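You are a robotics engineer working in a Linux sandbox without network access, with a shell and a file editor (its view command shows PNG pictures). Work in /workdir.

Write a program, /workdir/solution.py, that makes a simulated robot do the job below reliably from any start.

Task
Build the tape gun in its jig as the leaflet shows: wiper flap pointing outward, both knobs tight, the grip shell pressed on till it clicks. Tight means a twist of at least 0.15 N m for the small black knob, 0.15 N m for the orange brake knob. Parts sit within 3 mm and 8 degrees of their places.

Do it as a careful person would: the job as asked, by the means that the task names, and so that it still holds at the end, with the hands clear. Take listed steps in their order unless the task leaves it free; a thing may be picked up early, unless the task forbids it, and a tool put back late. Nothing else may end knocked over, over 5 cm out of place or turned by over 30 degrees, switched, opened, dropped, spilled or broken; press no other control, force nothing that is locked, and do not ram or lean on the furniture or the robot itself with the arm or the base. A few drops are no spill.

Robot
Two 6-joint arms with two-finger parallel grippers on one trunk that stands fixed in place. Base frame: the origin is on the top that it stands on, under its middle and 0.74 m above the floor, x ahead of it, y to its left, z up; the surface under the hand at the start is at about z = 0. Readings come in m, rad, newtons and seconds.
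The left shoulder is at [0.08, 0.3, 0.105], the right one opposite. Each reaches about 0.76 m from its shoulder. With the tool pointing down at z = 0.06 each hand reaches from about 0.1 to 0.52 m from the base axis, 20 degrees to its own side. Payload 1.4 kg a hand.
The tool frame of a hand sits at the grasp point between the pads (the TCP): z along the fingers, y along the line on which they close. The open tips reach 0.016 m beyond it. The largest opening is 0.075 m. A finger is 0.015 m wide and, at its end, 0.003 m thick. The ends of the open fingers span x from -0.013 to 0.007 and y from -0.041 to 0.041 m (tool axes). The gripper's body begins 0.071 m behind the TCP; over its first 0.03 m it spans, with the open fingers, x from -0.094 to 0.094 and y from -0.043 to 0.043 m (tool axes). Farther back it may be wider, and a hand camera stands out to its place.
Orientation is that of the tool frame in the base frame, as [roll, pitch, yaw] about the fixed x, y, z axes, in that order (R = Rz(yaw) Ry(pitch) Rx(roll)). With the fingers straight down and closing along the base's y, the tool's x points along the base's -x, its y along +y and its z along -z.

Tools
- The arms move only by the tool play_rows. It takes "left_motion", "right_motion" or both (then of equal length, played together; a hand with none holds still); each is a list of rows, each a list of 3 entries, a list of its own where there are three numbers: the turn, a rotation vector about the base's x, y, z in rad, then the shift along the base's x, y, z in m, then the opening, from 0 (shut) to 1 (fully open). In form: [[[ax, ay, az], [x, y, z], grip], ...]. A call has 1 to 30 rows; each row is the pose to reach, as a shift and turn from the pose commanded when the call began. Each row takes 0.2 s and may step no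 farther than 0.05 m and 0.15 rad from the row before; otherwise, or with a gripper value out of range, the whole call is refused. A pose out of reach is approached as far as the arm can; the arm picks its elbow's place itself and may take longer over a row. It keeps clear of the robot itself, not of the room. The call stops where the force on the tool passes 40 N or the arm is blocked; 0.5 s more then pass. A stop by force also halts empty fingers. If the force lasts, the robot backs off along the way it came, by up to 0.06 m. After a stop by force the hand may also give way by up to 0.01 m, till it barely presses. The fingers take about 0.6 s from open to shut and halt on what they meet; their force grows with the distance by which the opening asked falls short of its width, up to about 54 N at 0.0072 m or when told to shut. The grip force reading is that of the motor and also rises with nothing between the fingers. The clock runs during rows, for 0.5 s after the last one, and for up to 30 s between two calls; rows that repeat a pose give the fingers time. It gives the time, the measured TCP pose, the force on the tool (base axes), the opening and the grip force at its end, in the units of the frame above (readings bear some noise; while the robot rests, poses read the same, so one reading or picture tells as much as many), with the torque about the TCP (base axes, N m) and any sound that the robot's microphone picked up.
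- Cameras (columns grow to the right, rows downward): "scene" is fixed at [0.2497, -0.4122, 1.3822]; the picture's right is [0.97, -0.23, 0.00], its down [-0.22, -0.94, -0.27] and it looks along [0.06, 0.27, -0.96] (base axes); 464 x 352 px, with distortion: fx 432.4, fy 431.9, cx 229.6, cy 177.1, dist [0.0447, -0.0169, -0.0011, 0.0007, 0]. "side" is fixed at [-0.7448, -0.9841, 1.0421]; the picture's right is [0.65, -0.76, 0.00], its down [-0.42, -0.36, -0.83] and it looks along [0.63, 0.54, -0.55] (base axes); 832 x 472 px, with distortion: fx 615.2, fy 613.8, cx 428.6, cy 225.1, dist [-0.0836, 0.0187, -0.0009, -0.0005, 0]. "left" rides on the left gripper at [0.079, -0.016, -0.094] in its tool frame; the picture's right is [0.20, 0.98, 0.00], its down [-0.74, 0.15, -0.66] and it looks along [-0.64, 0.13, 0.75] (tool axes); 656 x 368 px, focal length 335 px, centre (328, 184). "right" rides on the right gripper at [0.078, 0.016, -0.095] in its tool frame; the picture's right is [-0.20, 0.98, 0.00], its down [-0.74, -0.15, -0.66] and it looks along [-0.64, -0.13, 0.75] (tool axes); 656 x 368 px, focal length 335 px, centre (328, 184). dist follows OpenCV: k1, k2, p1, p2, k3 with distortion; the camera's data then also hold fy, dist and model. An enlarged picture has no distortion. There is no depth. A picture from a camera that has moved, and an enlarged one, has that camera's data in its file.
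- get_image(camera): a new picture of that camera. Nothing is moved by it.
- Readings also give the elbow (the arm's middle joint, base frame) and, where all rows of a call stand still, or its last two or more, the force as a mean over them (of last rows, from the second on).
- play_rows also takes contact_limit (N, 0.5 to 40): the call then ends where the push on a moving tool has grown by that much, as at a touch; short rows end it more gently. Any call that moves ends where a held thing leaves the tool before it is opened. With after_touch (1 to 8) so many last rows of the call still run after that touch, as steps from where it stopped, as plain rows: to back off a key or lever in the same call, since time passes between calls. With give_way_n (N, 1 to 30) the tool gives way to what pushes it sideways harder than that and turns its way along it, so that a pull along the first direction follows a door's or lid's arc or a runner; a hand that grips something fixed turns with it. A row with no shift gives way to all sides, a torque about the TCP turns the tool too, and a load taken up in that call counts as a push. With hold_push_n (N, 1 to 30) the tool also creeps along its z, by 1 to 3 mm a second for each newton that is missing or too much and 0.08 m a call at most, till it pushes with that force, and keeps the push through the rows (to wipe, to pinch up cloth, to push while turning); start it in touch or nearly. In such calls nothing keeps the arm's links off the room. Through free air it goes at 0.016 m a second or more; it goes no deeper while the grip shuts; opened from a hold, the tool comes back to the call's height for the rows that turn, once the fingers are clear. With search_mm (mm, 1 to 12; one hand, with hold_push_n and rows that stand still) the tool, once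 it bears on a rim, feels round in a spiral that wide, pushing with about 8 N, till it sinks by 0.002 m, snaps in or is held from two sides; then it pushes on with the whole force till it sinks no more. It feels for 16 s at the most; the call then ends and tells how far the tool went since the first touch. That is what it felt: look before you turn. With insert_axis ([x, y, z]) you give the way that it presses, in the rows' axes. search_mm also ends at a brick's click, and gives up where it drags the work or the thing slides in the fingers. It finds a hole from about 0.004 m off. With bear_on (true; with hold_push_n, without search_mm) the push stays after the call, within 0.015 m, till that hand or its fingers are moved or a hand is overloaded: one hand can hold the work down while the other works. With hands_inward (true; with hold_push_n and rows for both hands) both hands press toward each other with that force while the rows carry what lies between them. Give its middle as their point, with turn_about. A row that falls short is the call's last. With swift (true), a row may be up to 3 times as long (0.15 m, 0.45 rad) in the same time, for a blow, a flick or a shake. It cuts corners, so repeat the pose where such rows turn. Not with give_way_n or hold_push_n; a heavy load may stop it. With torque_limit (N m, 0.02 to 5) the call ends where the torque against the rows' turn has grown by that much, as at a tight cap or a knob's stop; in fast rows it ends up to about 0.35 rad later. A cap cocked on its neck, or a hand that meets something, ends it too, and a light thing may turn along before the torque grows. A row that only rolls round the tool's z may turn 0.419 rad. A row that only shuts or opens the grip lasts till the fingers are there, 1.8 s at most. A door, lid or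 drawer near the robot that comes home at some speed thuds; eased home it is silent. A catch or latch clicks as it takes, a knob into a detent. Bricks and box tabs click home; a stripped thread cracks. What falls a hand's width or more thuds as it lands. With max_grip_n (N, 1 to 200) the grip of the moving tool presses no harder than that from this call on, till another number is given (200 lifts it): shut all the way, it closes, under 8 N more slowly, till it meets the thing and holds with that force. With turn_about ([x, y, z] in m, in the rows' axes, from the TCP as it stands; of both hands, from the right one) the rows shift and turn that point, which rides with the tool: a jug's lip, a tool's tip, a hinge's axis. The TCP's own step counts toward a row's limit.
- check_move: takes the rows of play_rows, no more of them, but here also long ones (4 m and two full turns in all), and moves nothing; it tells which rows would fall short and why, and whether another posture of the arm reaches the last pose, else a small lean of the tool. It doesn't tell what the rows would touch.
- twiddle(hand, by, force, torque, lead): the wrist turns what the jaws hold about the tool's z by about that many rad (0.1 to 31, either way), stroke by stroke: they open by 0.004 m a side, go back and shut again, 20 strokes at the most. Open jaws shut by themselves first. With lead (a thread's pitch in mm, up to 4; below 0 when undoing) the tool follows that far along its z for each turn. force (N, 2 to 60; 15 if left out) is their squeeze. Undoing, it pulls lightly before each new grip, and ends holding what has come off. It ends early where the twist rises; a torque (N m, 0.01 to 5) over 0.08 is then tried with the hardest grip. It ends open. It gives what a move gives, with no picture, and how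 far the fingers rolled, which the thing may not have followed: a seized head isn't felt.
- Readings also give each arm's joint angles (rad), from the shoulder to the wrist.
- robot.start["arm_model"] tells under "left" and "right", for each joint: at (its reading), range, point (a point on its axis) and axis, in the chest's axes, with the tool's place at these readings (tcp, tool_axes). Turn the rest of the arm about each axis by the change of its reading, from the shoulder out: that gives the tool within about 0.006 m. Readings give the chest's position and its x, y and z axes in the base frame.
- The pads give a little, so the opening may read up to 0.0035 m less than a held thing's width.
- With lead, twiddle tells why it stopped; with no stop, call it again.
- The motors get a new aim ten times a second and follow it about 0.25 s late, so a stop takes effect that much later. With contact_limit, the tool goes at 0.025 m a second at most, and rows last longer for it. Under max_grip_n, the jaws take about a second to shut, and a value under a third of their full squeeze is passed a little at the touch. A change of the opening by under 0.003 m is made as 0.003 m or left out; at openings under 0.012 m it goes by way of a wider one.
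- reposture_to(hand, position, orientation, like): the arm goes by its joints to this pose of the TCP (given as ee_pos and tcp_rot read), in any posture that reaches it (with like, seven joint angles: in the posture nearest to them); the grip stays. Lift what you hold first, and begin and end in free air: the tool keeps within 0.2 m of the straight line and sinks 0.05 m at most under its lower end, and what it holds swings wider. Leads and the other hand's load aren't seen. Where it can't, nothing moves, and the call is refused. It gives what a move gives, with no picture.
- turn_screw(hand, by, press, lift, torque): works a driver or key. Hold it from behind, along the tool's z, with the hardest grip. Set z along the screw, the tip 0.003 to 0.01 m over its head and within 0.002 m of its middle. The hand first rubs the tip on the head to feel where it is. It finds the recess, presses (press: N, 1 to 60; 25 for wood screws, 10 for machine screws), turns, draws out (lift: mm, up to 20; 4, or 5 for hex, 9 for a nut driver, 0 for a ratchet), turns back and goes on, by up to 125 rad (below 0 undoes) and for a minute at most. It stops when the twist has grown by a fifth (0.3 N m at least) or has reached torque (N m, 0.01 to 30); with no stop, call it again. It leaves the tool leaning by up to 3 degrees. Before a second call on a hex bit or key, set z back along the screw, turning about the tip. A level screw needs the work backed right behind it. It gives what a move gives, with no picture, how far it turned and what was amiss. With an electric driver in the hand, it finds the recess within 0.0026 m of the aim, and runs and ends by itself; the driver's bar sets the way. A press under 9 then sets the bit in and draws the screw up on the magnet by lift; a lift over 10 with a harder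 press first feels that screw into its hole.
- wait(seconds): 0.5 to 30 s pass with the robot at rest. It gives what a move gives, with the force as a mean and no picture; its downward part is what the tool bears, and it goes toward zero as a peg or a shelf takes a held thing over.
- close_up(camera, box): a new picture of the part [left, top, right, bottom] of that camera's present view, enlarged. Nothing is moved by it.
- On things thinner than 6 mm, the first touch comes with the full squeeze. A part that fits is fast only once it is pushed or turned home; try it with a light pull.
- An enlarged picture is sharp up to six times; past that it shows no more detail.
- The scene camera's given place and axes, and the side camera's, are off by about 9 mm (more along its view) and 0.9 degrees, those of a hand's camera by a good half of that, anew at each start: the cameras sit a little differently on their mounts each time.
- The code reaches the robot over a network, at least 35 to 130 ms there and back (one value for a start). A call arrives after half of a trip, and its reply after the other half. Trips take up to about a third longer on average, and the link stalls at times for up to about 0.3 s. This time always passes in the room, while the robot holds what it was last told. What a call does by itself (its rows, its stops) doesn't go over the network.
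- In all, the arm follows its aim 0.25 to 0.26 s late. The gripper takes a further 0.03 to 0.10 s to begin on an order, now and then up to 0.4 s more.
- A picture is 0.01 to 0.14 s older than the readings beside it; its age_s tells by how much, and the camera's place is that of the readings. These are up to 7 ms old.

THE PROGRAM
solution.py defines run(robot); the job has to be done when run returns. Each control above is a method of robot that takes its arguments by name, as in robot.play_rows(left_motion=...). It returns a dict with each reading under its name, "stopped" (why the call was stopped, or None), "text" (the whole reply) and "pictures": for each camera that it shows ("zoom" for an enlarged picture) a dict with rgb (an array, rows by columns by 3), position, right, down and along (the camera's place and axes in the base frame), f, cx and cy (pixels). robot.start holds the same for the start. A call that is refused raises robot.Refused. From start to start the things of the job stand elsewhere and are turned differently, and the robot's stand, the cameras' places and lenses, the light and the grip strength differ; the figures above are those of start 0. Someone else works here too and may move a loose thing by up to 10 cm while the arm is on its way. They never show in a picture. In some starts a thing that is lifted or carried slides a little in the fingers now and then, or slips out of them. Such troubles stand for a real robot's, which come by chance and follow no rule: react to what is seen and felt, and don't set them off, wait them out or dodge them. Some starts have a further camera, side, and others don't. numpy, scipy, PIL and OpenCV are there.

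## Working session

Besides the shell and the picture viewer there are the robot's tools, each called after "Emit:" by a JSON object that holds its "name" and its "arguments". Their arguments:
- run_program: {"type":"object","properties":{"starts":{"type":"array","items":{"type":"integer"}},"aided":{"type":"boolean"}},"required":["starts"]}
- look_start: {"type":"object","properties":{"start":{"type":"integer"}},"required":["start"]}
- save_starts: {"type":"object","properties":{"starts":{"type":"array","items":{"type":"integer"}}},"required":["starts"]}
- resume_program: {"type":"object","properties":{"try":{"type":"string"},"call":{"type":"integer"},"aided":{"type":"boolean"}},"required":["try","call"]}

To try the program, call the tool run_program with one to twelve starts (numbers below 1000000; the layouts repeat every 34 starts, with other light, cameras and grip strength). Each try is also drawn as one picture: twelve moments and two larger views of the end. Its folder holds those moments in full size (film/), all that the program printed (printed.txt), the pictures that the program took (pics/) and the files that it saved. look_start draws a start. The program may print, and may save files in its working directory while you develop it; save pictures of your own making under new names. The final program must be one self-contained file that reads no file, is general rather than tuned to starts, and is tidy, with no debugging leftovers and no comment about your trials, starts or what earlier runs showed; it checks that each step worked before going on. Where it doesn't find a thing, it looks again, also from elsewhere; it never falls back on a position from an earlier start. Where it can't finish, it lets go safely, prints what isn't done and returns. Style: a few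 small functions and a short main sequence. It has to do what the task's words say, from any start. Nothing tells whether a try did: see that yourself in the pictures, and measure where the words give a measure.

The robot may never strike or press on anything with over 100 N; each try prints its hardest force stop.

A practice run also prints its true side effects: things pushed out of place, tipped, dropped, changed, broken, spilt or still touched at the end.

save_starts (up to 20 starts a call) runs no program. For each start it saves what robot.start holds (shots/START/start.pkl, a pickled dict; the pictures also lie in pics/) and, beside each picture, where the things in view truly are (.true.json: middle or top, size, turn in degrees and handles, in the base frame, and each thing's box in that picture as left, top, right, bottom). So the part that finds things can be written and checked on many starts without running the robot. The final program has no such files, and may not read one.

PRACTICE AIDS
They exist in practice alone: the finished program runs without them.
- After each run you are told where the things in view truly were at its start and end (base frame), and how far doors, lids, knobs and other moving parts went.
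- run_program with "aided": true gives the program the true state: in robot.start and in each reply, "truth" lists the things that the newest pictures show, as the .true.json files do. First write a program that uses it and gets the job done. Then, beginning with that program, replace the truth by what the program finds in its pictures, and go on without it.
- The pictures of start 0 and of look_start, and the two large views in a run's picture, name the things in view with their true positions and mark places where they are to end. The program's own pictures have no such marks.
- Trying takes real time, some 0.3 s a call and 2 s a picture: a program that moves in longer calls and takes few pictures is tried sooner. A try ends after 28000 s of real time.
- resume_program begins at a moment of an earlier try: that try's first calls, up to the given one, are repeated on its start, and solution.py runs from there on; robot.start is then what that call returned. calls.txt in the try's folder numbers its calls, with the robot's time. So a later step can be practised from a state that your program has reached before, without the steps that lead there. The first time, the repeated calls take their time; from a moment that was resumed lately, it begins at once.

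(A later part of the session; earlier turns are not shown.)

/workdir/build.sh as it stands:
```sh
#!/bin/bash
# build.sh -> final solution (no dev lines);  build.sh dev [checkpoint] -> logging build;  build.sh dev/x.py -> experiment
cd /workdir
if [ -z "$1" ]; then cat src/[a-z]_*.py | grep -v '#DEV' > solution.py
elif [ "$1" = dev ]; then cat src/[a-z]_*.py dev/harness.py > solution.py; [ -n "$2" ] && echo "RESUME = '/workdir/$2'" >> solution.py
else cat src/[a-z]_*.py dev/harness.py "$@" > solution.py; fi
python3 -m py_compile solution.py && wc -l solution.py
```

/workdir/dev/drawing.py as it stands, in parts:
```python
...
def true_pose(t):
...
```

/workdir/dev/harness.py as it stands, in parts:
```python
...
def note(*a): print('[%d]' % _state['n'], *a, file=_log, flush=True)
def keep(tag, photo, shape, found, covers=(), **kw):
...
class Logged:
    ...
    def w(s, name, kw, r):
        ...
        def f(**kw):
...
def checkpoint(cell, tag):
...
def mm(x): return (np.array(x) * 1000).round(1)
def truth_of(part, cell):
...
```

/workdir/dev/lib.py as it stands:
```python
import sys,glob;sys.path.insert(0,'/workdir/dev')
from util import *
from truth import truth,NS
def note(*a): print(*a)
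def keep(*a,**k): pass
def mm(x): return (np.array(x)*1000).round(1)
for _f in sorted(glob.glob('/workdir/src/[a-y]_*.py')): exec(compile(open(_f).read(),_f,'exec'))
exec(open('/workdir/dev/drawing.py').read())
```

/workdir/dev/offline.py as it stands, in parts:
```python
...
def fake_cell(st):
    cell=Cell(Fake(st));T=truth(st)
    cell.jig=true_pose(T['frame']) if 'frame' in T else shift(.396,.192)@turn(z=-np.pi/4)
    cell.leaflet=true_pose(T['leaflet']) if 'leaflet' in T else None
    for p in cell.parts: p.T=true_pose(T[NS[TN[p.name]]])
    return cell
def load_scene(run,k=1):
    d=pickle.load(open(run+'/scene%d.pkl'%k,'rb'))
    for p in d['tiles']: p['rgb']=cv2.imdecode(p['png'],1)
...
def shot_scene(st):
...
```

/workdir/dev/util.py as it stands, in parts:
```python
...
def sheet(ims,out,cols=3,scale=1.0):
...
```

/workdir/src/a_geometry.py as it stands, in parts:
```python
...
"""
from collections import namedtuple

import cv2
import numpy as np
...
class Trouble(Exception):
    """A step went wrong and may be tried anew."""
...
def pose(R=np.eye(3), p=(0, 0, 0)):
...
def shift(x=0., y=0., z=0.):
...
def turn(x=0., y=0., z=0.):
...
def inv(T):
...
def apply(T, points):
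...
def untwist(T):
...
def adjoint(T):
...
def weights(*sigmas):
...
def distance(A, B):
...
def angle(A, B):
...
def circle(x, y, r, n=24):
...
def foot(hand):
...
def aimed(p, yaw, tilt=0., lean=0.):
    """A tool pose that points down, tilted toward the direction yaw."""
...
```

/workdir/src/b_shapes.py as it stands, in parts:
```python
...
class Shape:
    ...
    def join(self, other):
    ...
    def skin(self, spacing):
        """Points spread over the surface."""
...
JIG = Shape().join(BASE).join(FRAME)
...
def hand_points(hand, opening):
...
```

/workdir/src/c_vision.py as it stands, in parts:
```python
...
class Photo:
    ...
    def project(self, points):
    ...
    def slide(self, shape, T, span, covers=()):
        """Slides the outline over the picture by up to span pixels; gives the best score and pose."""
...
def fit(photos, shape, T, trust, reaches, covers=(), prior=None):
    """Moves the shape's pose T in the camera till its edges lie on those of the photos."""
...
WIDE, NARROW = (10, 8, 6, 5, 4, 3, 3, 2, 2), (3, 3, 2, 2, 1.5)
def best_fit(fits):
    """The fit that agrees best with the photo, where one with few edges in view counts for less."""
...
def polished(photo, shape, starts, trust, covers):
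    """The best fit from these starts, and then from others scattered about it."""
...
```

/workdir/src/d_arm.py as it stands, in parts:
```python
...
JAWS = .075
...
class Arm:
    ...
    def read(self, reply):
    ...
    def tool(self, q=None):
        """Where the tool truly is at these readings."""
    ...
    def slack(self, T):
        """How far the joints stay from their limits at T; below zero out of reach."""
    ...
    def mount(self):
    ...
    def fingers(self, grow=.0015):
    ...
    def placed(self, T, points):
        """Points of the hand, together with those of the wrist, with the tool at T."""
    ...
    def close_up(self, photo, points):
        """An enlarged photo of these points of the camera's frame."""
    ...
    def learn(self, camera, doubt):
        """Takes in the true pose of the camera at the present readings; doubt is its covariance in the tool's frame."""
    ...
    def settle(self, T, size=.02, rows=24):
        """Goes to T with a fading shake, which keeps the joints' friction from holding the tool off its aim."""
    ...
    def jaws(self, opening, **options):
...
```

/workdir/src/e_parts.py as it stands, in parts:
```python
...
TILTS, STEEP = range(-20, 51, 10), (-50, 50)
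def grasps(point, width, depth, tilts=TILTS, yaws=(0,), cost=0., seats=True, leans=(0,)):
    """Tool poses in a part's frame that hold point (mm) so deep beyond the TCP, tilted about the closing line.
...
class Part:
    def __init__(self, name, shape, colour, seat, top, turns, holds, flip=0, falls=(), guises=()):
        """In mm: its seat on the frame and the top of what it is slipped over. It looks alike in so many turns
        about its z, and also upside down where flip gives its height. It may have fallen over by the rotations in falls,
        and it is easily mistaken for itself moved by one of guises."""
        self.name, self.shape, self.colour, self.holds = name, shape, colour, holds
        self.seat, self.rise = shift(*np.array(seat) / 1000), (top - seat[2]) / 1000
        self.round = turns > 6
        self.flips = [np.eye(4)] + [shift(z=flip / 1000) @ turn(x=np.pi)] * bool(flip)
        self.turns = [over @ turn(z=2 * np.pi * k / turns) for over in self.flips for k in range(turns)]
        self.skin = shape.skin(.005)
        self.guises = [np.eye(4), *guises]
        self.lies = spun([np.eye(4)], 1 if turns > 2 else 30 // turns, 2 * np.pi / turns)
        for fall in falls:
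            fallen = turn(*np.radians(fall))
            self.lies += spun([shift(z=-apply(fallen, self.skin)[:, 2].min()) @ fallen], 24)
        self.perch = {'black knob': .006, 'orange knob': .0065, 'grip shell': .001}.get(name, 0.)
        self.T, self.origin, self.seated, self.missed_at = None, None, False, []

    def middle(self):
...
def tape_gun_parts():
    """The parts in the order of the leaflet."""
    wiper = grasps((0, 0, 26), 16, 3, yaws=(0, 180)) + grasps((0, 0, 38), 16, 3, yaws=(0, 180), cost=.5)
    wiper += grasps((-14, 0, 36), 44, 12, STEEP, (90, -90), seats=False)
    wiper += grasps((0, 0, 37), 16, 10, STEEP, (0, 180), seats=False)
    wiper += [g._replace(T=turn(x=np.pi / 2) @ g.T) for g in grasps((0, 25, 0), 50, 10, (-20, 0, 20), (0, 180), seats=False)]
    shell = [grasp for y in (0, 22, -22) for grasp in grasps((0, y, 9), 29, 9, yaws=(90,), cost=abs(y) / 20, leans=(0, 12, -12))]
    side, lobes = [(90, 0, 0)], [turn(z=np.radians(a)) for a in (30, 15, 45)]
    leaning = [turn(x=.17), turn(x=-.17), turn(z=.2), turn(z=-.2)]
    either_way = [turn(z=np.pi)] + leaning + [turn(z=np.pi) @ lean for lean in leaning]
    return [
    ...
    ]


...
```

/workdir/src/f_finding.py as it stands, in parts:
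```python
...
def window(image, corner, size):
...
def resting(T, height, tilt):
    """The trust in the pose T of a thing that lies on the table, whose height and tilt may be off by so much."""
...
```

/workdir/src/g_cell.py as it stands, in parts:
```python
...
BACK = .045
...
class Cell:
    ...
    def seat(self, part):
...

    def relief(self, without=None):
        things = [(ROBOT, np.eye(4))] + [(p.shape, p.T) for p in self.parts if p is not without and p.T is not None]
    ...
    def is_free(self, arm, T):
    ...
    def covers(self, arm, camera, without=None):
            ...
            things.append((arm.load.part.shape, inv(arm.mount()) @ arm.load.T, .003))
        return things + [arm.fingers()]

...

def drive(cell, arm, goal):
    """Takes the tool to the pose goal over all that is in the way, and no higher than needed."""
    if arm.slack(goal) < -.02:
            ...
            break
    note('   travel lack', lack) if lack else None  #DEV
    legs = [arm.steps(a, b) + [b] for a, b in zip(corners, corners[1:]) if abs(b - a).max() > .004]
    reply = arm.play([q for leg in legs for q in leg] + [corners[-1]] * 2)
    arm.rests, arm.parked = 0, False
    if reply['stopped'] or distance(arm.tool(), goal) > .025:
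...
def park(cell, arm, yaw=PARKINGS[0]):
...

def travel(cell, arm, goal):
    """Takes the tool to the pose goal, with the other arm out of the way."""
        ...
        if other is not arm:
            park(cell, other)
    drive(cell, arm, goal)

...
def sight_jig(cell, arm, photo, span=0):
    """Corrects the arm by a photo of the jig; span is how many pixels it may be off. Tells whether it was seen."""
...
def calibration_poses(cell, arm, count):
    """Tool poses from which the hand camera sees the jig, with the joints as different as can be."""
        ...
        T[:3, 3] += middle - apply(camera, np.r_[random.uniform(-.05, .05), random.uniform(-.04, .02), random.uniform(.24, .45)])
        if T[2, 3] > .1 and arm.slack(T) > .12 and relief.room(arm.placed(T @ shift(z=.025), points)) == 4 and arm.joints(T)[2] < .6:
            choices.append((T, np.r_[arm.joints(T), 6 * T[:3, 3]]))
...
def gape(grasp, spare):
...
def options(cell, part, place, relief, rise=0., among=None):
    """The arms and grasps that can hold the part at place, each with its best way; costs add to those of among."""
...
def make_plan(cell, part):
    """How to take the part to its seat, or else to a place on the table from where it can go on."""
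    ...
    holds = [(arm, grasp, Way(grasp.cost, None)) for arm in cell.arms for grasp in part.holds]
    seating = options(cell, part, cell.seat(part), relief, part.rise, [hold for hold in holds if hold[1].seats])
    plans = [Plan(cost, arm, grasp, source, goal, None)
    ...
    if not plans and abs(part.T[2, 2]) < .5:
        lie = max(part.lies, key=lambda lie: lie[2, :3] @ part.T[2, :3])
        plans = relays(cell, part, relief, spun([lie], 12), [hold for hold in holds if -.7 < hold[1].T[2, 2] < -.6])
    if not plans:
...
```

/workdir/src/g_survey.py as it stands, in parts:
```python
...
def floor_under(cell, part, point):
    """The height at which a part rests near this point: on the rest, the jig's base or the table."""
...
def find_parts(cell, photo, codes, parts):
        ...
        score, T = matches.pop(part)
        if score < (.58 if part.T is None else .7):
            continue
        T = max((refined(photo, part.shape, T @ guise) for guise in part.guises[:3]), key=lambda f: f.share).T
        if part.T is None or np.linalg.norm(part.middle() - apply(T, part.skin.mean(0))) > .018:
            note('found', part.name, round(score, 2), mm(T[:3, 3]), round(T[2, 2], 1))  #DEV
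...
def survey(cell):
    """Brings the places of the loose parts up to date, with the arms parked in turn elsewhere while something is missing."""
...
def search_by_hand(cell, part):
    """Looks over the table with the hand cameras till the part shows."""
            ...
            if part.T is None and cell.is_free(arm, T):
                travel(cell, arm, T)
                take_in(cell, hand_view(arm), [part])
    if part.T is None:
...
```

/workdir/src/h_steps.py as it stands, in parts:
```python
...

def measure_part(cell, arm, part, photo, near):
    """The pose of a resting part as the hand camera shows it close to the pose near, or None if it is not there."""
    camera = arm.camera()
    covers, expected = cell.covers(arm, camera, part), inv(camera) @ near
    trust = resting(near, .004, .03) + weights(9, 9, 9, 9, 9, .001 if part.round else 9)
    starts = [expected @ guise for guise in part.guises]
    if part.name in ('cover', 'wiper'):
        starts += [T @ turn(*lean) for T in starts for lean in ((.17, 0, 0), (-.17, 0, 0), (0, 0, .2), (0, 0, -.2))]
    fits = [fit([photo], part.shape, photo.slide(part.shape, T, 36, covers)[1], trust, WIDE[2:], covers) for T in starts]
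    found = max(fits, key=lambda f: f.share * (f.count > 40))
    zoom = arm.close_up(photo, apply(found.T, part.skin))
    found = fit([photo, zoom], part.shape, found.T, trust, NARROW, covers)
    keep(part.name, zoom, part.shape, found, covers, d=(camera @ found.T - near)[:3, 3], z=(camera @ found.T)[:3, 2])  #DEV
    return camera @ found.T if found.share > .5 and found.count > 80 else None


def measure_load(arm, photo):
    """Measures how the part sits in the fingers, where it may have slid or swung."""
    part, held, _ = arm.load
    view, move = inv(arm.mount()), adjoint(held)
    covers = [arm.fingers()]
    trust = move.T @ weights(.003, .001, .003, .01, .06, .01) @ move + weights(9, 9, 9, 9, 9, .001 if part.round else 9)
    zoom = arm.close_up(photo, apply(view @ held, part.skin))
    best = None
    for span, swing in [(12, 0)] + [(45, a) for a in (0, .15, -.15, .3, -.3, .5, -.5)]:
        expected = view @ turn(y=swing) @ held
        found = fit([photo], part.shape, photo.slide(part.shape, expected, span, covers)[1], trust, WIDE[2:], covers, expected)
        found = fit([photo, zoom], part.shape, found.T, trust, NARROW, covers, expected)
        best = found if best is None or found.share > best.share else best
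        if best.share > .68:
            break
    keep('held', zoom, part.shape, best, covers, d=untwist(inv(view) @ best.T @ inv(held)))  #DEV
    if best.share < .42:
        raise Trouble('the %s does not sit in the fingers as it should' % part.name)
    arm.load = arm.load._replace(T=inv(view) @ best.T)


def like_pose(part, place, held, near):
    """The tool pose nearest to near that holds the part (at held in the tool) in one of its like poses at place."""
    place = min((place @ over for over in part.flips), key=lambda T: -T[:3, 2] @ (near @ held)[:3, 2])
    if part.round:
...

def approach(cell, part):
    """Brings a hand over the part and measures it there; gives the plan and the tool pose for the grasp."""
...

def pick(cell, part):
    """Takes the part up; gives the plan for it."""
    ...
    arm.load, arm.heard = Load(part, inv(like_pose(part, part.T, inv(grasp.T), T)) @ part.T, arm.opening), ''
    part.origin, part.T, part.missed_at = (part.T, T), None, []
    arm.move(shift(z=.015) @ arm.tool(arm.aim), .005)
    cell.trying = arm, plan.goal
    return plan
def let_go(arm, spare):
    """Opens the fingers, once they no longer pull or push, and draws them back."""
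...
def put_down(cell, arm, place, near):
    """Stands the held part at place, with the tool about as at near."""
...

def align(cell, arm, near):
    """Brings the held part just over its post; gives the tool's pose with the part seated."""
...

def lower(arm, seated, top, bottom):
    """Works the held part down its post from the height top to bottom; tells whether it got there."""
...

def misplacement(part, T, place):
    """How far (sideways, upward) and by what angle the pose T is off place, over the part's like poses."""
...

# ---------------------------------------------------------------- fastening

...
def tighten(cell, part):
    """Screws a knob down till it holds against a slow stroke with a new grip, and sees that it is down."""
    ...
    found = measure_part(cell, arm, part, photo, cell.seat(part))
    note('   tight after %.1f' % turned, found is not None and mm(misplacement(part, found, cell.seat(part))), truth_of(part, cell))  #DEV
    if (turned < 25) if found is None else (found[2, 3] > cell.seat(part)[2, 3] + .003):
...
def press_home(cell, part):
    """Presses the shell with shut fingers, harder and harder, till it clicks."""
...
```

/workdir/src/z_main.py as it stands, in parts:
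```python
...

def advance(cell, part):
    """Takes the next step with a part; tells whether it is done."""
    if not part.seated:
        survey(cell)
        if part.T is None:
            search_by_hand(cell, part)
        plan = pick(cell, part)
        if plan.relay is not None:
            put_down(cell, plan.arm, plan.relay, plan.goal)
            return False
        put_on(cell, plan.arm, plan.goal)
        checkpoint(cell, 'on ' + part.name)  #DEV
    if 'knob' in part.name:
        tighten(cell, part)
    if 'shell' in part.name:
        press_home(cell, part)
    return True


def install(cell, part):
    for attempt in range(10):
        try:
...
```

View /workdir/view/a.png

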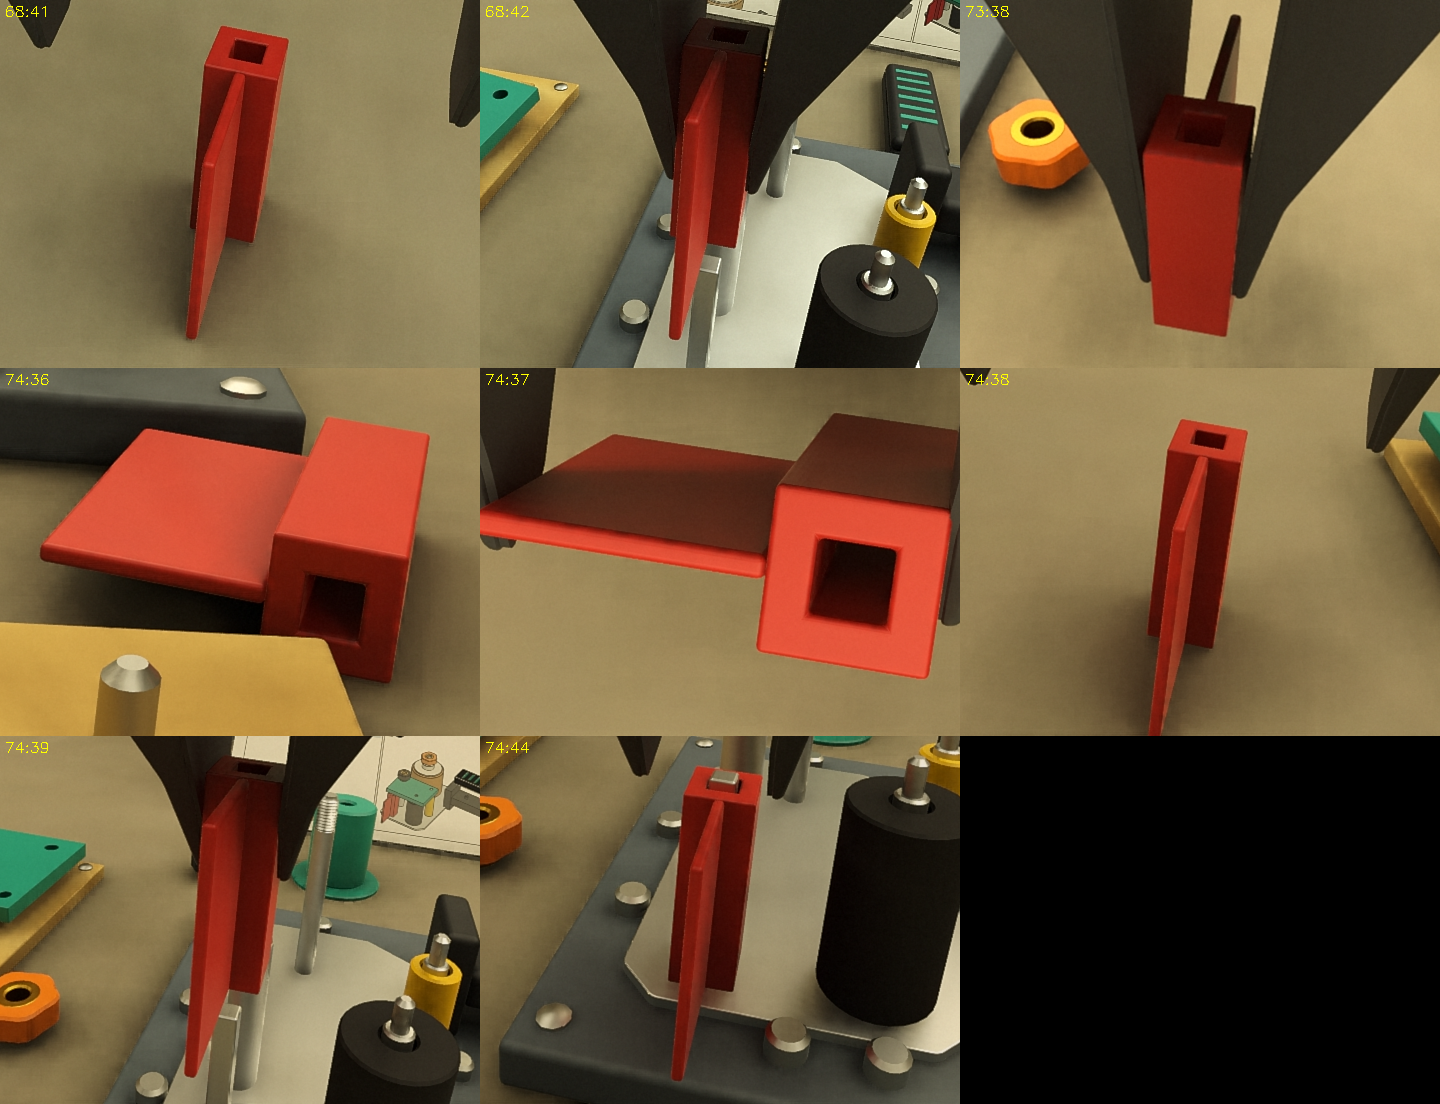

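```bash
cd /workdir && cat > /tmp/k8.py <<'EOF'
exec(open('/workdir/dev/offline.py').read())
ims=[]
for run,st in ('runs/025_start40',6),('runs/025_start47',13),(None,16),('runs/025_start54',20):
    ph=load_scene(run)[0] if run else shot_scene(st)[0]
    c=fake_cell(st);p=c.parts[2]
    uv=ph.project(apply(inv(ph.T),apply(c.jig,np.array([[-.03,.19,0]]))))[0].astype(int)
    im=cv2.resize(window(ph.rgb,uv-(120,120),(240,240)),None,fx=1.6,fy=1.6,interpolation=cv2.INTER_CUBIC);ims.append(im)
    print(st,np.degrees(untwist(c.jig)[5]))
sheet(ims,'/workdir/view/a.png',4)
EOF
python3 /tmp/k8.py
```

```text
6 0.0
13 0.0
16 0.0
20 0.0
```

View /workdir/view/a.png

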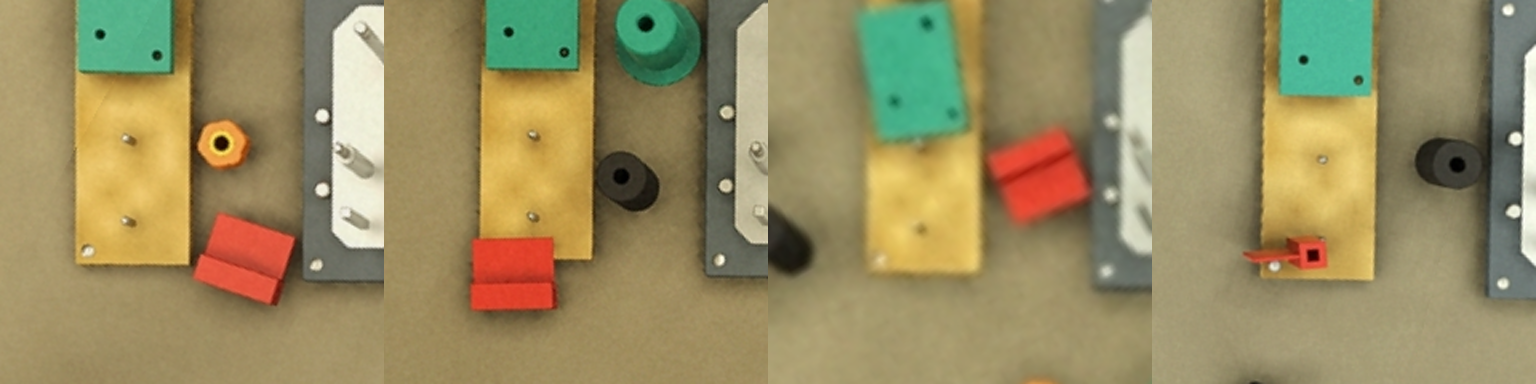

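```bash
cd /workdir && cat > /tmp/e4.py <<'EOF'
import sys;sys.path.insert(0,'dev');from edit import *
sub('src/e_parts.py','''for over in self.flips for k in range(turns)]''','''for over in self.flips[:1 + self.round] for k in range(turns)]''')
sub('src/e_parts.py','''    wiper += [g._replace(T=turn(x=np.pi / 2) @ g.T) for g in grasps((0, 25, 0), 50, 10, (-20, 0, 20), (0, 180), seats=False)]
''','''    wiper += [g._replace(T=shift(z=.025) @ turn(x=side * np.pi / 2) @ g.T)
              for side in (1, -1) for g in grasps((0, 0, 0), 50, 10, (-20, 0, 20), (0, 180), seats=False)]
''')
sub('src/g_survey.py','''        if part.T is None or np.linalg.norm(part.middle()''','''        if abs(T[2, 2]) < .5:  # What has toppled off the rest lies with its foot toward it.
            T = min((T @ over for over in part.flips), key=lambda T: distance(T, cell.jig @ shift(-.03, .224)))
        if part.T is None or np.linalg.norm(part.middle()''')
sub('src/g_survey.py','(.58 if part.T is None else .7)','(.55 if part.T is None else .7)')
sub('src/g_cell.py','''        lie = max(part.lies, key=lambda lie: lie[2, :3] @ part.T[2, :3])
''','''        lie = shift(z=-(part.skin @ part.T[2, :3]).min()) @ pose(part.T[:3, :3])
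''')
sub('src/g_cell.py','''    def relief(self, without=None):''','''    def perch(self, part):
        """Where a part stays when it is let go on its post, before it is fastened."""
        return shift(z=part.perch) @ self.seat(part)

    def relief(self, without=None):''')
sub('src/g_cell.py','''options(cell, part, cell.seat(part), relief, part.rise, [hold for hold in holds if hold[1].seats])''',
 '''options(cell, part, shift(z=part.perch * .7) @ cell.seat(part), relief, part.rise, [hold for hold in holds if hold[1].seats])''')
sub('src/g_cell.py','''        return things + [arm.fingers()]''','''        if without is not None:
            things.append((JIG, inv(camera) @ self.jig, -.001))
        return things + [arm.fingers()]''')
sub('src/g_cell.py','''    note('   travel lack', lack) if lack else None  #DEV
''','''    note('   travel lack', lack) if lack else None  #DEV
    if lack > limit:
        raise Trouble('the %s arm has no free way' % arm.hand)
''')
sub('src/g_cell.py','''def drive(cell, arm, goal):
    """Takes the tool to the pose goal over all that is in the way, and no higher than needed."""''',
'''def drive(cell, arm, goal, limit=np.inf):
    """Takes the tool to the pose goal over all that is in the way, and no higher than needed.

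    It stays where it is if every route is more crowded than limit."""''')
sub('src/g_cell.py','''def travel(cell, arm, goal):''','''def travel(cell, arm, goal, limit=np.inf):''')
sub('src/g_cell.py','''            park(cell, other)
    drive(cell, arm, goal)''','''            park(cell, other)
    drive(cell, arm, goal, limit)''')
sub('src/g_cell.py','''            travel(cell, arm, T)
        except Trouble:''','''            travel(cell, arm, T, 0)
        except Trouble:''')
sub('src/g_cell.py','''        if T[2, 3] > .1 and arm.slack(T) > .12 and relief''','''        near = min(np.linalg.norm((T[:3, 3] - foot(arm.hand))[:2]), np.linalg.norm(T[:2, 3]) + .03)
        if T[2, 3] > .1 and near > .2 and arm.slack(T) > .12 and relief''')

cut('src/h_steps.py','def measure_part','def like_pose','''def measure_part(cell, arm, part, photo, near):
    """The pose of a resting part as the hand camera shows it close to the pose near, or None if it is not there."""
    camera = arm.camera()
    covers, expected = cell.covers(arm, camera, part), inv(camera) @ near
    trust = resting(near, .004, .03) + weights(9, 9, 9, 9, 9, .001 if part.round else 9)
    starts = [photo.slide(part.shape, expected @ guise, 36, covers)[1] for guise in part.guises]
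    rough = [fit([photo], part.shape, T, trust, WIDE[2:], covers) for T in starts]
    T = best_fit(rough).T
    zoom = arm.close_up(photo, apply(T, part.skin))
    found = polished(zoom, part.shape, [T @ guise for guise in part.guises] + starts + [expected], trust, covers)
    keep(part.name, zoom, part.shape, found, covers, d=(camera @ found.T - near)[:3, 3], z=(camera @ found.T)[:3, 2])  #DEV
    return camera @ found.T if found.share > .5 and found.count > 60 else None


def measure_load(arm, photo):
    """Measures how the part sits in the fingers, where it may have slid or swung."""
    part, held, _ = arm.load
    view, move, covers = inv(arm.mount()), adjoint(held), [arm.fingers()]
    trust = move.T @ weights(.003, .001, .003, .01, .06, .01) @ move + weights(9, 9, 9, 9, 9, .001 if part.round else 9)
    swung = [photo.slide(part.shape, view @ turn(y=a) @ held, 45, covers)[1] for a in (0, .15, -.15, .3, -.3, .5, -.5)]
    rough = [fit([photo], part.shape, T, trust, WIDE[2:], covers) for T in swung]
    zoom = arm.close_up(photo, np.vstack([apply(T, part.skin) for T in (view @ held, best_fit(rough).T)]))
    found = polished(zoom, part.shape, [view @ held] + [f.T for f in rough], trust, covers)
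    keep('held', zoom, part.shape, found, covers, d=untwist(inv(view) @ found.T @ inv(held)))  #DEV
    if found.share < .42:
        raise Trouble('the %s does not sit in the fingers as it should' % part.name)
    arm.load = arm.load._replace(T=inv(view) @ found.T)


def grounded(cell, arm, part, T):
    """Corrects the arm's height by a part that it has seen at T on the bare table; gives the part's true pose."""
    points, camera = apply(T, part.skin), arm.camera()
    if abs(points[:, 2].min()) > .02 or any(floor_under(cell, part, p) for p in circle(*points[:, :2].mean(0), .04)):
        return T
    move = adjoint(pose(arm.tool()[:3, :3].T))
    arm.learn(shift(z=-points[:, 2].min()) @ camera, move @ np.diag([.01, .01, .0015, .03, .03, .03]) ** 2 @ move.T)
    return arm.camera() @ inv(camera) @ T


def viewpoints(cell, point):
    """Arms and free tool poses from which a hand camera looks at this point from close by, the handiest first."""
    for back, tilt, swing in (.08, 0, .6), (.09, .2, -.7), (.1, .4, 0), (.12, .7, .3), (.15, .9, -.2), (.16, 0, 0):
        for arm in sorted(cell.arms, key=lambda arm: abs(np.linalg.norm(point - foot(arm.hand)) - .33)):
            out = point - foot(arm.hand)
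            T = aimed(point, np.arctan2(out[1], out[0]) + swing, tilt) @ shift(z=-back)
            if cell.is_free(arm, T):
                yield arm, T
                break


def inspect(cell, part, near):
    """The pose of a part close to the pose near, as new viewpoints show it; None if it is not there."""
    part.T, found = near, None
    for arm, T in list(viewpoints(cell, part.middle()))[:2]:
        if found is None:
            arm.jaws(JAWS)
            travel(cell, arm, T)
            photo = arm.photo()
            sight_jig(cell, arm, photo, 20)
            found = measure_part(cell, arm, part, photo, near)
    part.T = found
    return found


''')
cut('src/h_steps.py','def approach','def pick','''def plan_for(cell, part):
    """A plan for the part, if need be after a closer look."""
    try:
        return make_plan(cell, part)
    except Trouble:
        place = part.middle()
        if inspect(cell, part, part.T) is None:
            raise missed(part, place)
        return make_plan(cell, part)


def missed(part, place):
    part.T, part.missed_at = None, part.missed_at + [place]
    return Trouble('the %s is not where it was' % part.name)


def approach(cell, part):
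    """Brings a hand over the part and measures it there; gives the plan and the tool pose for the grasp."""
    plan = None
    for _ in range(6):
        plan = plan or plan_for(cell, part)
        arm, cell.trying = plan.arm, (plan.arm, plan.source)
        note(part.name, arm.hand, 'cost %.1f' % plan.cost, 'relay' * (plan.relay is not None), plan.source[:3, 2], plan.goal[:3, 2])  #DEV
        arm.jaws(JAWS)
        travel(cell, arm, plan.source @ shift(z=-BACK))
        held, found = inv(plan.source) @ part.T, measure_part(cell, arm, part, arm.photo(), part.T)
        if found is None:
            raise missed(part, part.middle())
        part.T = grounded(cell, arm, part, found)
        T = like_pose(part, part.T, held, plan.source)
        room = cell.relief(part).room(arm.placed(T, hand_points(arm.hand, gape(plan.grasp, .007))))
        if not room or arm.slack(T) < .03 or angle(T, plan.source) > .6:
            plan = None
        elif distance(T @ held, arm.tool() @ shift(z=BACK) @ held) > .012 or angle(T, plan.source) > .3:
            plan = plan._replace(source=T)
        else:
            return plan, T
    raise Trouble('there is no good way to the %s' % part.name)


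''')
sub('src/h_steps.py','''    part.origin, part.T, part.missed_at = (part.T, T), None, []
    arm.move(shift(z=.015) @ arm.tool(arm.aim), .005)
''','''    on_post = np.linalg.norm((part.T - cell.seat(part))[:2, 3]) < .01 and part.T[2, 3] > part.seat[2, 3] - .004
    lift = max(.015, on_post * (part.seat[2, 3] + part.rise + .01 - part.T[2, 3]))
    part.origin, part.T, part.missed_at = (part.T, T), None, []
    arm.move(shift(z=lift) @ arm.tool(arm.aim), .005)
''')
cut('src/h_steps.py','def align','def lower','''def align(cell, arm, near, nudge):
    """Brings the held part just over its post, or by nudge beyond it as the camera looks; gives the tool's pose with the part seated."""
    part, ahead = arm.load.part, arm.camera()[:2, 2]
    for k in range(4):
        photo = arm.photo()
        measure_load(arm, photo)
        sight_jig(cell, arm, photo, 0 if k else 20)
        seated = shift(*nudge * ahead / np.linalg.norm(ahead)) @ like_pose(part, cell.seat(part), arm.load.T, near)
        off, lowest = (arm.tool() @ arm.load.T - seated @ arm.load.T)[:2, 3], shift(z=part.perch + .001) @ seated
        note('   off', mm(off), 'tool', mm(untwist(inv(shift(z=part.rise + .004) @ seated) @ arm.tool())))  #DEV
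        if arm.slack(lowest) < 0 or not cell.relief().room(arm.placed(lowest, hand_points(arm.hand, arm.opening + .002))):
            raise Trouble('the %s has slid too far in the fingers' % part.name)
        if k and np.linalg.norm(off) < .0012 and angle(seated, arm.tool()) < .015:
            break
        arm.settle(shift(z=part.rise + .004) @ seated)
    return seated


''')
cut('src/h_steps.py','def misplacement','# ---------------------------------------------------------------- fastening','''def sits(cell, part, T):
    """Whether the pose T is that of the part on its post, fastened or not."""
    if T is None:
        return False
    place = cell.seat(part)
    T = like_pose(part, T, np.eye(4), place)
    aside, up = np.linalg.norm((T - place)[:2, 3]), T[2, 3] - place[2, 3]
    note('   placed', mm([aside, up, angle(T, place)]), truth_of(part, cell))  #DEV
    askew = np.arccos(min(1, T[2, 2])) if 'knob' in part.name else angle(T, place)
    return aside < .003 and -.0035 < up < part.perch + .003 and askew < .11


def check_post(cell, part, found=None):
    """Marks the part as seated if it was found on its post, or shows there from elsewhere."""
    if sits(cell, part, found) or sits(cell, part, inspect(cell, part, cell.perch(part))):
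        part.T, part.seated = cell.perch(part), True
    return part.seated


def put_on(cell, arm, near):
    """Slips the held part over its post and sees that it stays there."""
    part = arm.load.part
    travel(cell, arm, shift(z=part.rise + .01) @ like_pose(part, cell.seat(part), arm.load.T, near))
    for nudge in 0, 0, .002, -.002:
        seated = align(cell, arm, near, nudge)
        if lower(arm, seated, part.rise, part.perch):
            break
        arm.move(shift(z=max(0, seated[2, 3] + part.rise + .01 - arm.tool()[2, 3])) @ arm.tool(), .005)
    else:
        raise Trouble('the %s does not go on' % part.name)
    let_go(arm, .004)
    photo = arm.photo()
    sight_jig(cell, arm, photo)
    if not check_post(cell, part, measure_part(cell, arm, part, photo, cell.perch(part))):
        raise Trouble('the %s does not sit on its post' % part.name)


''')
sub('src/h_steps.py',"found is not None and mm(misplacement(part, found, cell.seat(part))), truth_of","found is not None and mm((found - cell.seat(part))[:3, 3]), truth_of")
cut('src/z_main.py','def advance','def install','''def advance(cell, part):
    """Takes the next step with a part; tells whether it is done."""
    if not part.seated:
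        survey(cell)
        if part.T is None and not (part.origin and check_post(cell, part)):
            search_by_hand(cell, part)
    if not part.seated:
        plan = pick(cell, part)
        if plan.relay is not None:
            put_down(cell, plan.arm, plan.relay, plan.goal)
            return False
        put_on(cell, plan.arm, plan.goal)
        checkpoint(cell, 'on ' + part.name)  #DEV
    if 'knob' in part.name:
        tighten(cell, part)
    if 'shell' in part.name:
        press_home(cell, part)
    return True


''')
sub('dev/offline.py',"    for p in cell.parts: p.T=true_pose(T[NS[TN[p.name]]])\n","    for p in cell.parts: p.T=true_pose(T[NS[TN[p.name]]])\n    w=cell.parts[2]\n    if abs(w.T[2,2])<.5: w.T=min((w.T@o for o in w.flips),key=lambda T:distance(T,cell.jig@shift(-.03,.224)))\n")
EOF
python3 /tmp/e4.py; ./build.sh dev; python3 dev/plans.py 6 13 16 20 0 5 12 17 & python3 - <<'EOF'
exec(open('/workdir/dev/offline.py').read())
for st in range(34):
    c=fake_cell(st)
    print(st,[len(calibration_poses(c,a,10)) for a in c.arms],''.join(str(len(list(viewpoints(c,p.middle())))) for p in c.parts),''.join(str(len(list(viewpoints(c,apply(c.seat(p),p.skin.mean(0)))))) for p in c.parts),end=' | ')
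EOF
wait
```

```text
1768 solution.py
6 r0.4 r1.5 NONE:wiper r1.5 r1.3(r31 0°) r0.3 r0.3 r1.5 l1.5(r28 10°) r1.0 3s
13 l0.5 l0.4 l6.0>r5.3>l1.3 l2.8>l1.2 r1.3(l31 0°) l0.4 l0.4 l2.8 r1.4(l25 10°) r0.9 5s
16 r1.0 r1.9 NONE:wiper r1.4 l1.3(r31 0°) r0.4 r1.3 r2.3 r0.5(r24 10°) r1.2 3s
20 l0.5 l0.7 l2.3 l1.9 l2.5(l31 0°) l2.0 l2.4 l0.8 l0.3(l31 0°) r1.2 3s
0 l0.8 r0.4 l1.2 r1.5 r1.2(r31 0°) r0.4 r0.4 r1.3 l0.7(r24 10°) r1.1 3s
5 l0.5 l0.3 l2.5>r1.3 l2.8>l1.1 l1.1(l31 0°) l0.5 r1.4 l2.5 l0.6(l25 10°) r0.9 6s
12 l3.3 l5.4>l0.4 l1.3 l1.8 l2.2(l29 10°) l0.5 l1.0 l1.1 l0.7(l23 20°) r1.6 4s
17 l1.0 r1.5 r1.5 r1.5 r1.1(r31 0°) r0.2 r0.3 r0.8 r0.3(r28 10°) r6.4 6s
0 [10, 10] 5555345554 5555454445 | 1 [10, 10] 5555454445 5555454444 | 2 [10, 10] 4444532444 5555555545 | 3 [10, 10] 5354444450 5555555445 | 4 [10, 10] 5554532553 5555455445 | 5 [10, 10] 5455353555 5555454444 | 6 [10, 10] 4354345454 5555455445 | 7 [10, 10] 5555624645 5554444335 | 8 [10, 10] 4554654554 5555555445 | 9 [10, 10] 4555355453 5545555545 | 10 [10, 10] 5545545655 5555455445 | 11 [10, 10] 5535334555 5555454444 | 12 [10, 10] 2143555656 5554444435 | 13 [10, 10] 5555455635 5555454444 | 14 [10, 10] 4545554545 5555555544 | 15 [10, 10] 5435355553 5555555444 | 16 [10, 10] 5455553655 5555454445 | 17 [10, 10] 3354644654 5555455445 | 18 [10, 10] 1355345556 5545555545 | 19 [10, 10] 5555554355 5555555444 | 20 [10, 10] 5335154653 5555555444 | 21 [10, 10] 3455644554 5554444335 | 22 [10, 10] 3355554435 5554444335 | 23 [10, 10] 4455443564 5555454444 | 24 [10, 10] 5355554565 5554444335 | 25 [10, 10] 5555345544 5555455445 | 26 [10, 10] 4455445563 5555454444 | 27 [10, 10] 5545455453 5555555444 | 28 [10, 10] 5535555624 5554444335 | 29 [10, 10] 4455554526 5555454444 | 30 [10, 10] 4425544545 5545555545 | 31 [10, 10] 5454343554 5555555445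 | 32 [10, 10] 5445525455 5555455445 | 33 [10, 10] 5345552554 5555555545 | 
```

```bash
cd /workdir && cat > /tmp/e5.py <<'EOF'
import sys;sys.path.insert(0,'dev');from edit import *
sub('src/e_parts.py','''    wiper += grasps((0, 0, 37), 16, 10, STEEP, (0, 180), seats=False)
''','''    wiper += grasps((-14, 0, 25), 44, 12, (-110, -90, 90, 110), (90, -90), seats=False)
    wiper += grasps((0, 0, 37), 16, 10, STEEP, (0, 180), seats=False) + grasps((0, 0, 25), 16, 10, (-90, 90), (0, 180), seats=False)
''')
cut('src/h_steps.py','def viewpoints','def inspect','''def viewpoints(cell, point):
    """Up to two arms and tool poses from which a hand camera looks at this point from close by and from different sides."""
    arms, found = sorted(cell.arms, key=lambda arm: abs(np.linalg.norm(point - foot(arm.hand)) - .33)), []
    for back, tilt, swing, arm in product((.08, .13, .2), (.1, .45, .8), (.6, -.6, 0, 1.3, -1.3), arms):
        out = point - foot(arm.hand)
        T = aimed(point, np.arctan2(out[1], out[0]) + swing, tilt) @ shift(z=-back)
        if len(found) < 2 and all(angle(T, other) > .8 for _, other in found) and cell.is_free(arm, T):
            found.append((arm, T))
    return found


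''')
sub('src/h_steps.py','list(viewpoints(cell, part.middle()))[:2]','viewpoints(cell, part.middle())')
sub('src/a_geometry.py','from collections import namedtuple\n','from collections import namedtuple\nfrom itertools import product\n')
EOF
python3 /tmp/e5.py; ./build.sh dev; python3 dev/plans.py 6 13 16 & python3 - <<'EOF'
exec(open('/workdir/dev/offline.py').read())
for st in 3,12,18,20:
    c=fake_cell(st)
    print(st,''.join(str(len(list(viewpoints(c,p.middle())))) for p in c.parts),''.join(str(len(list(viewpoints(c,apply(c.seat(p),p.skin.mean(0)))))) for p in c.parts),end=' | ')
EOF
wait
```

```text
1770 solution.py
6 r0.4 r1.5 l4.9>r4.5>r1.4 r1.5 r1.3(r31 0°) r0.3 r0.3 r1.5 l1.5(r28 10°) r1.0 5s
3 2222222222 2222222222 | 12 2122222222 2222222222 | 18 2222222222 2222222222 | 20 2222222222 2222222222 | 13 l0.5 l0.4 l6.0>r5.3>l1.3 l2.8>l1.2 r1.3(l31 0°) l0.4 l0.4 l2.8 r1.4(l25 10°) r0.9 5s
16 r1.0 r1.9 r5.0>r4.8>r0.9 r1.4 l1.3(r31 0°) r0.4 r1.3 r2.3 r0.5(r24 10°) r1.2 3s
```

```bash
cd /workdir && cat > /tmp/e6.py <<'EOF'
import sys;sys.path.insert(0,'dev');from edit import *
cut('src/z_main.py','def advance','def install','''def locate(cell, part):
    """Finds out where the part is now; one that has been in the fingers may already be on its post."""
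    survey(cell)
    seen = part.T
    if part.origin and (seen is None or np.linalg.norm((seen - cell.seat(part))[:2, 3]) < .04):
        check_post(cell, part)
    part.T = seen if part.T is None else part.T
    if part.T is None:
        search_by_hand(cell, part)


def advance(cell, part):
    """Takes the next step with a part; tells whether it is done."""
    if not part.seated:
        locate(cell, part)
    if not part.seated:
        plan = pick(cell, part)
        if plan.relay is not None:
            put_down(cell, plan.arm, plan.relay, plan.goal)
            return False
        put_on(cell, plan.arm, plan.goal)
        checkpoint(cell, 'on ' + part.name)  #DEV
    if 'knob' in part.name:
        tighten(cell, part)
    if 'shell' in part.name:
        press_home(cell, part)
    return True


''')
EOF
python3 /tmp/e6.py; ./build.sh dev; python3 -m pyflakes solution.py 2>/dev/null | head
```

```text
1779 solution.py
```

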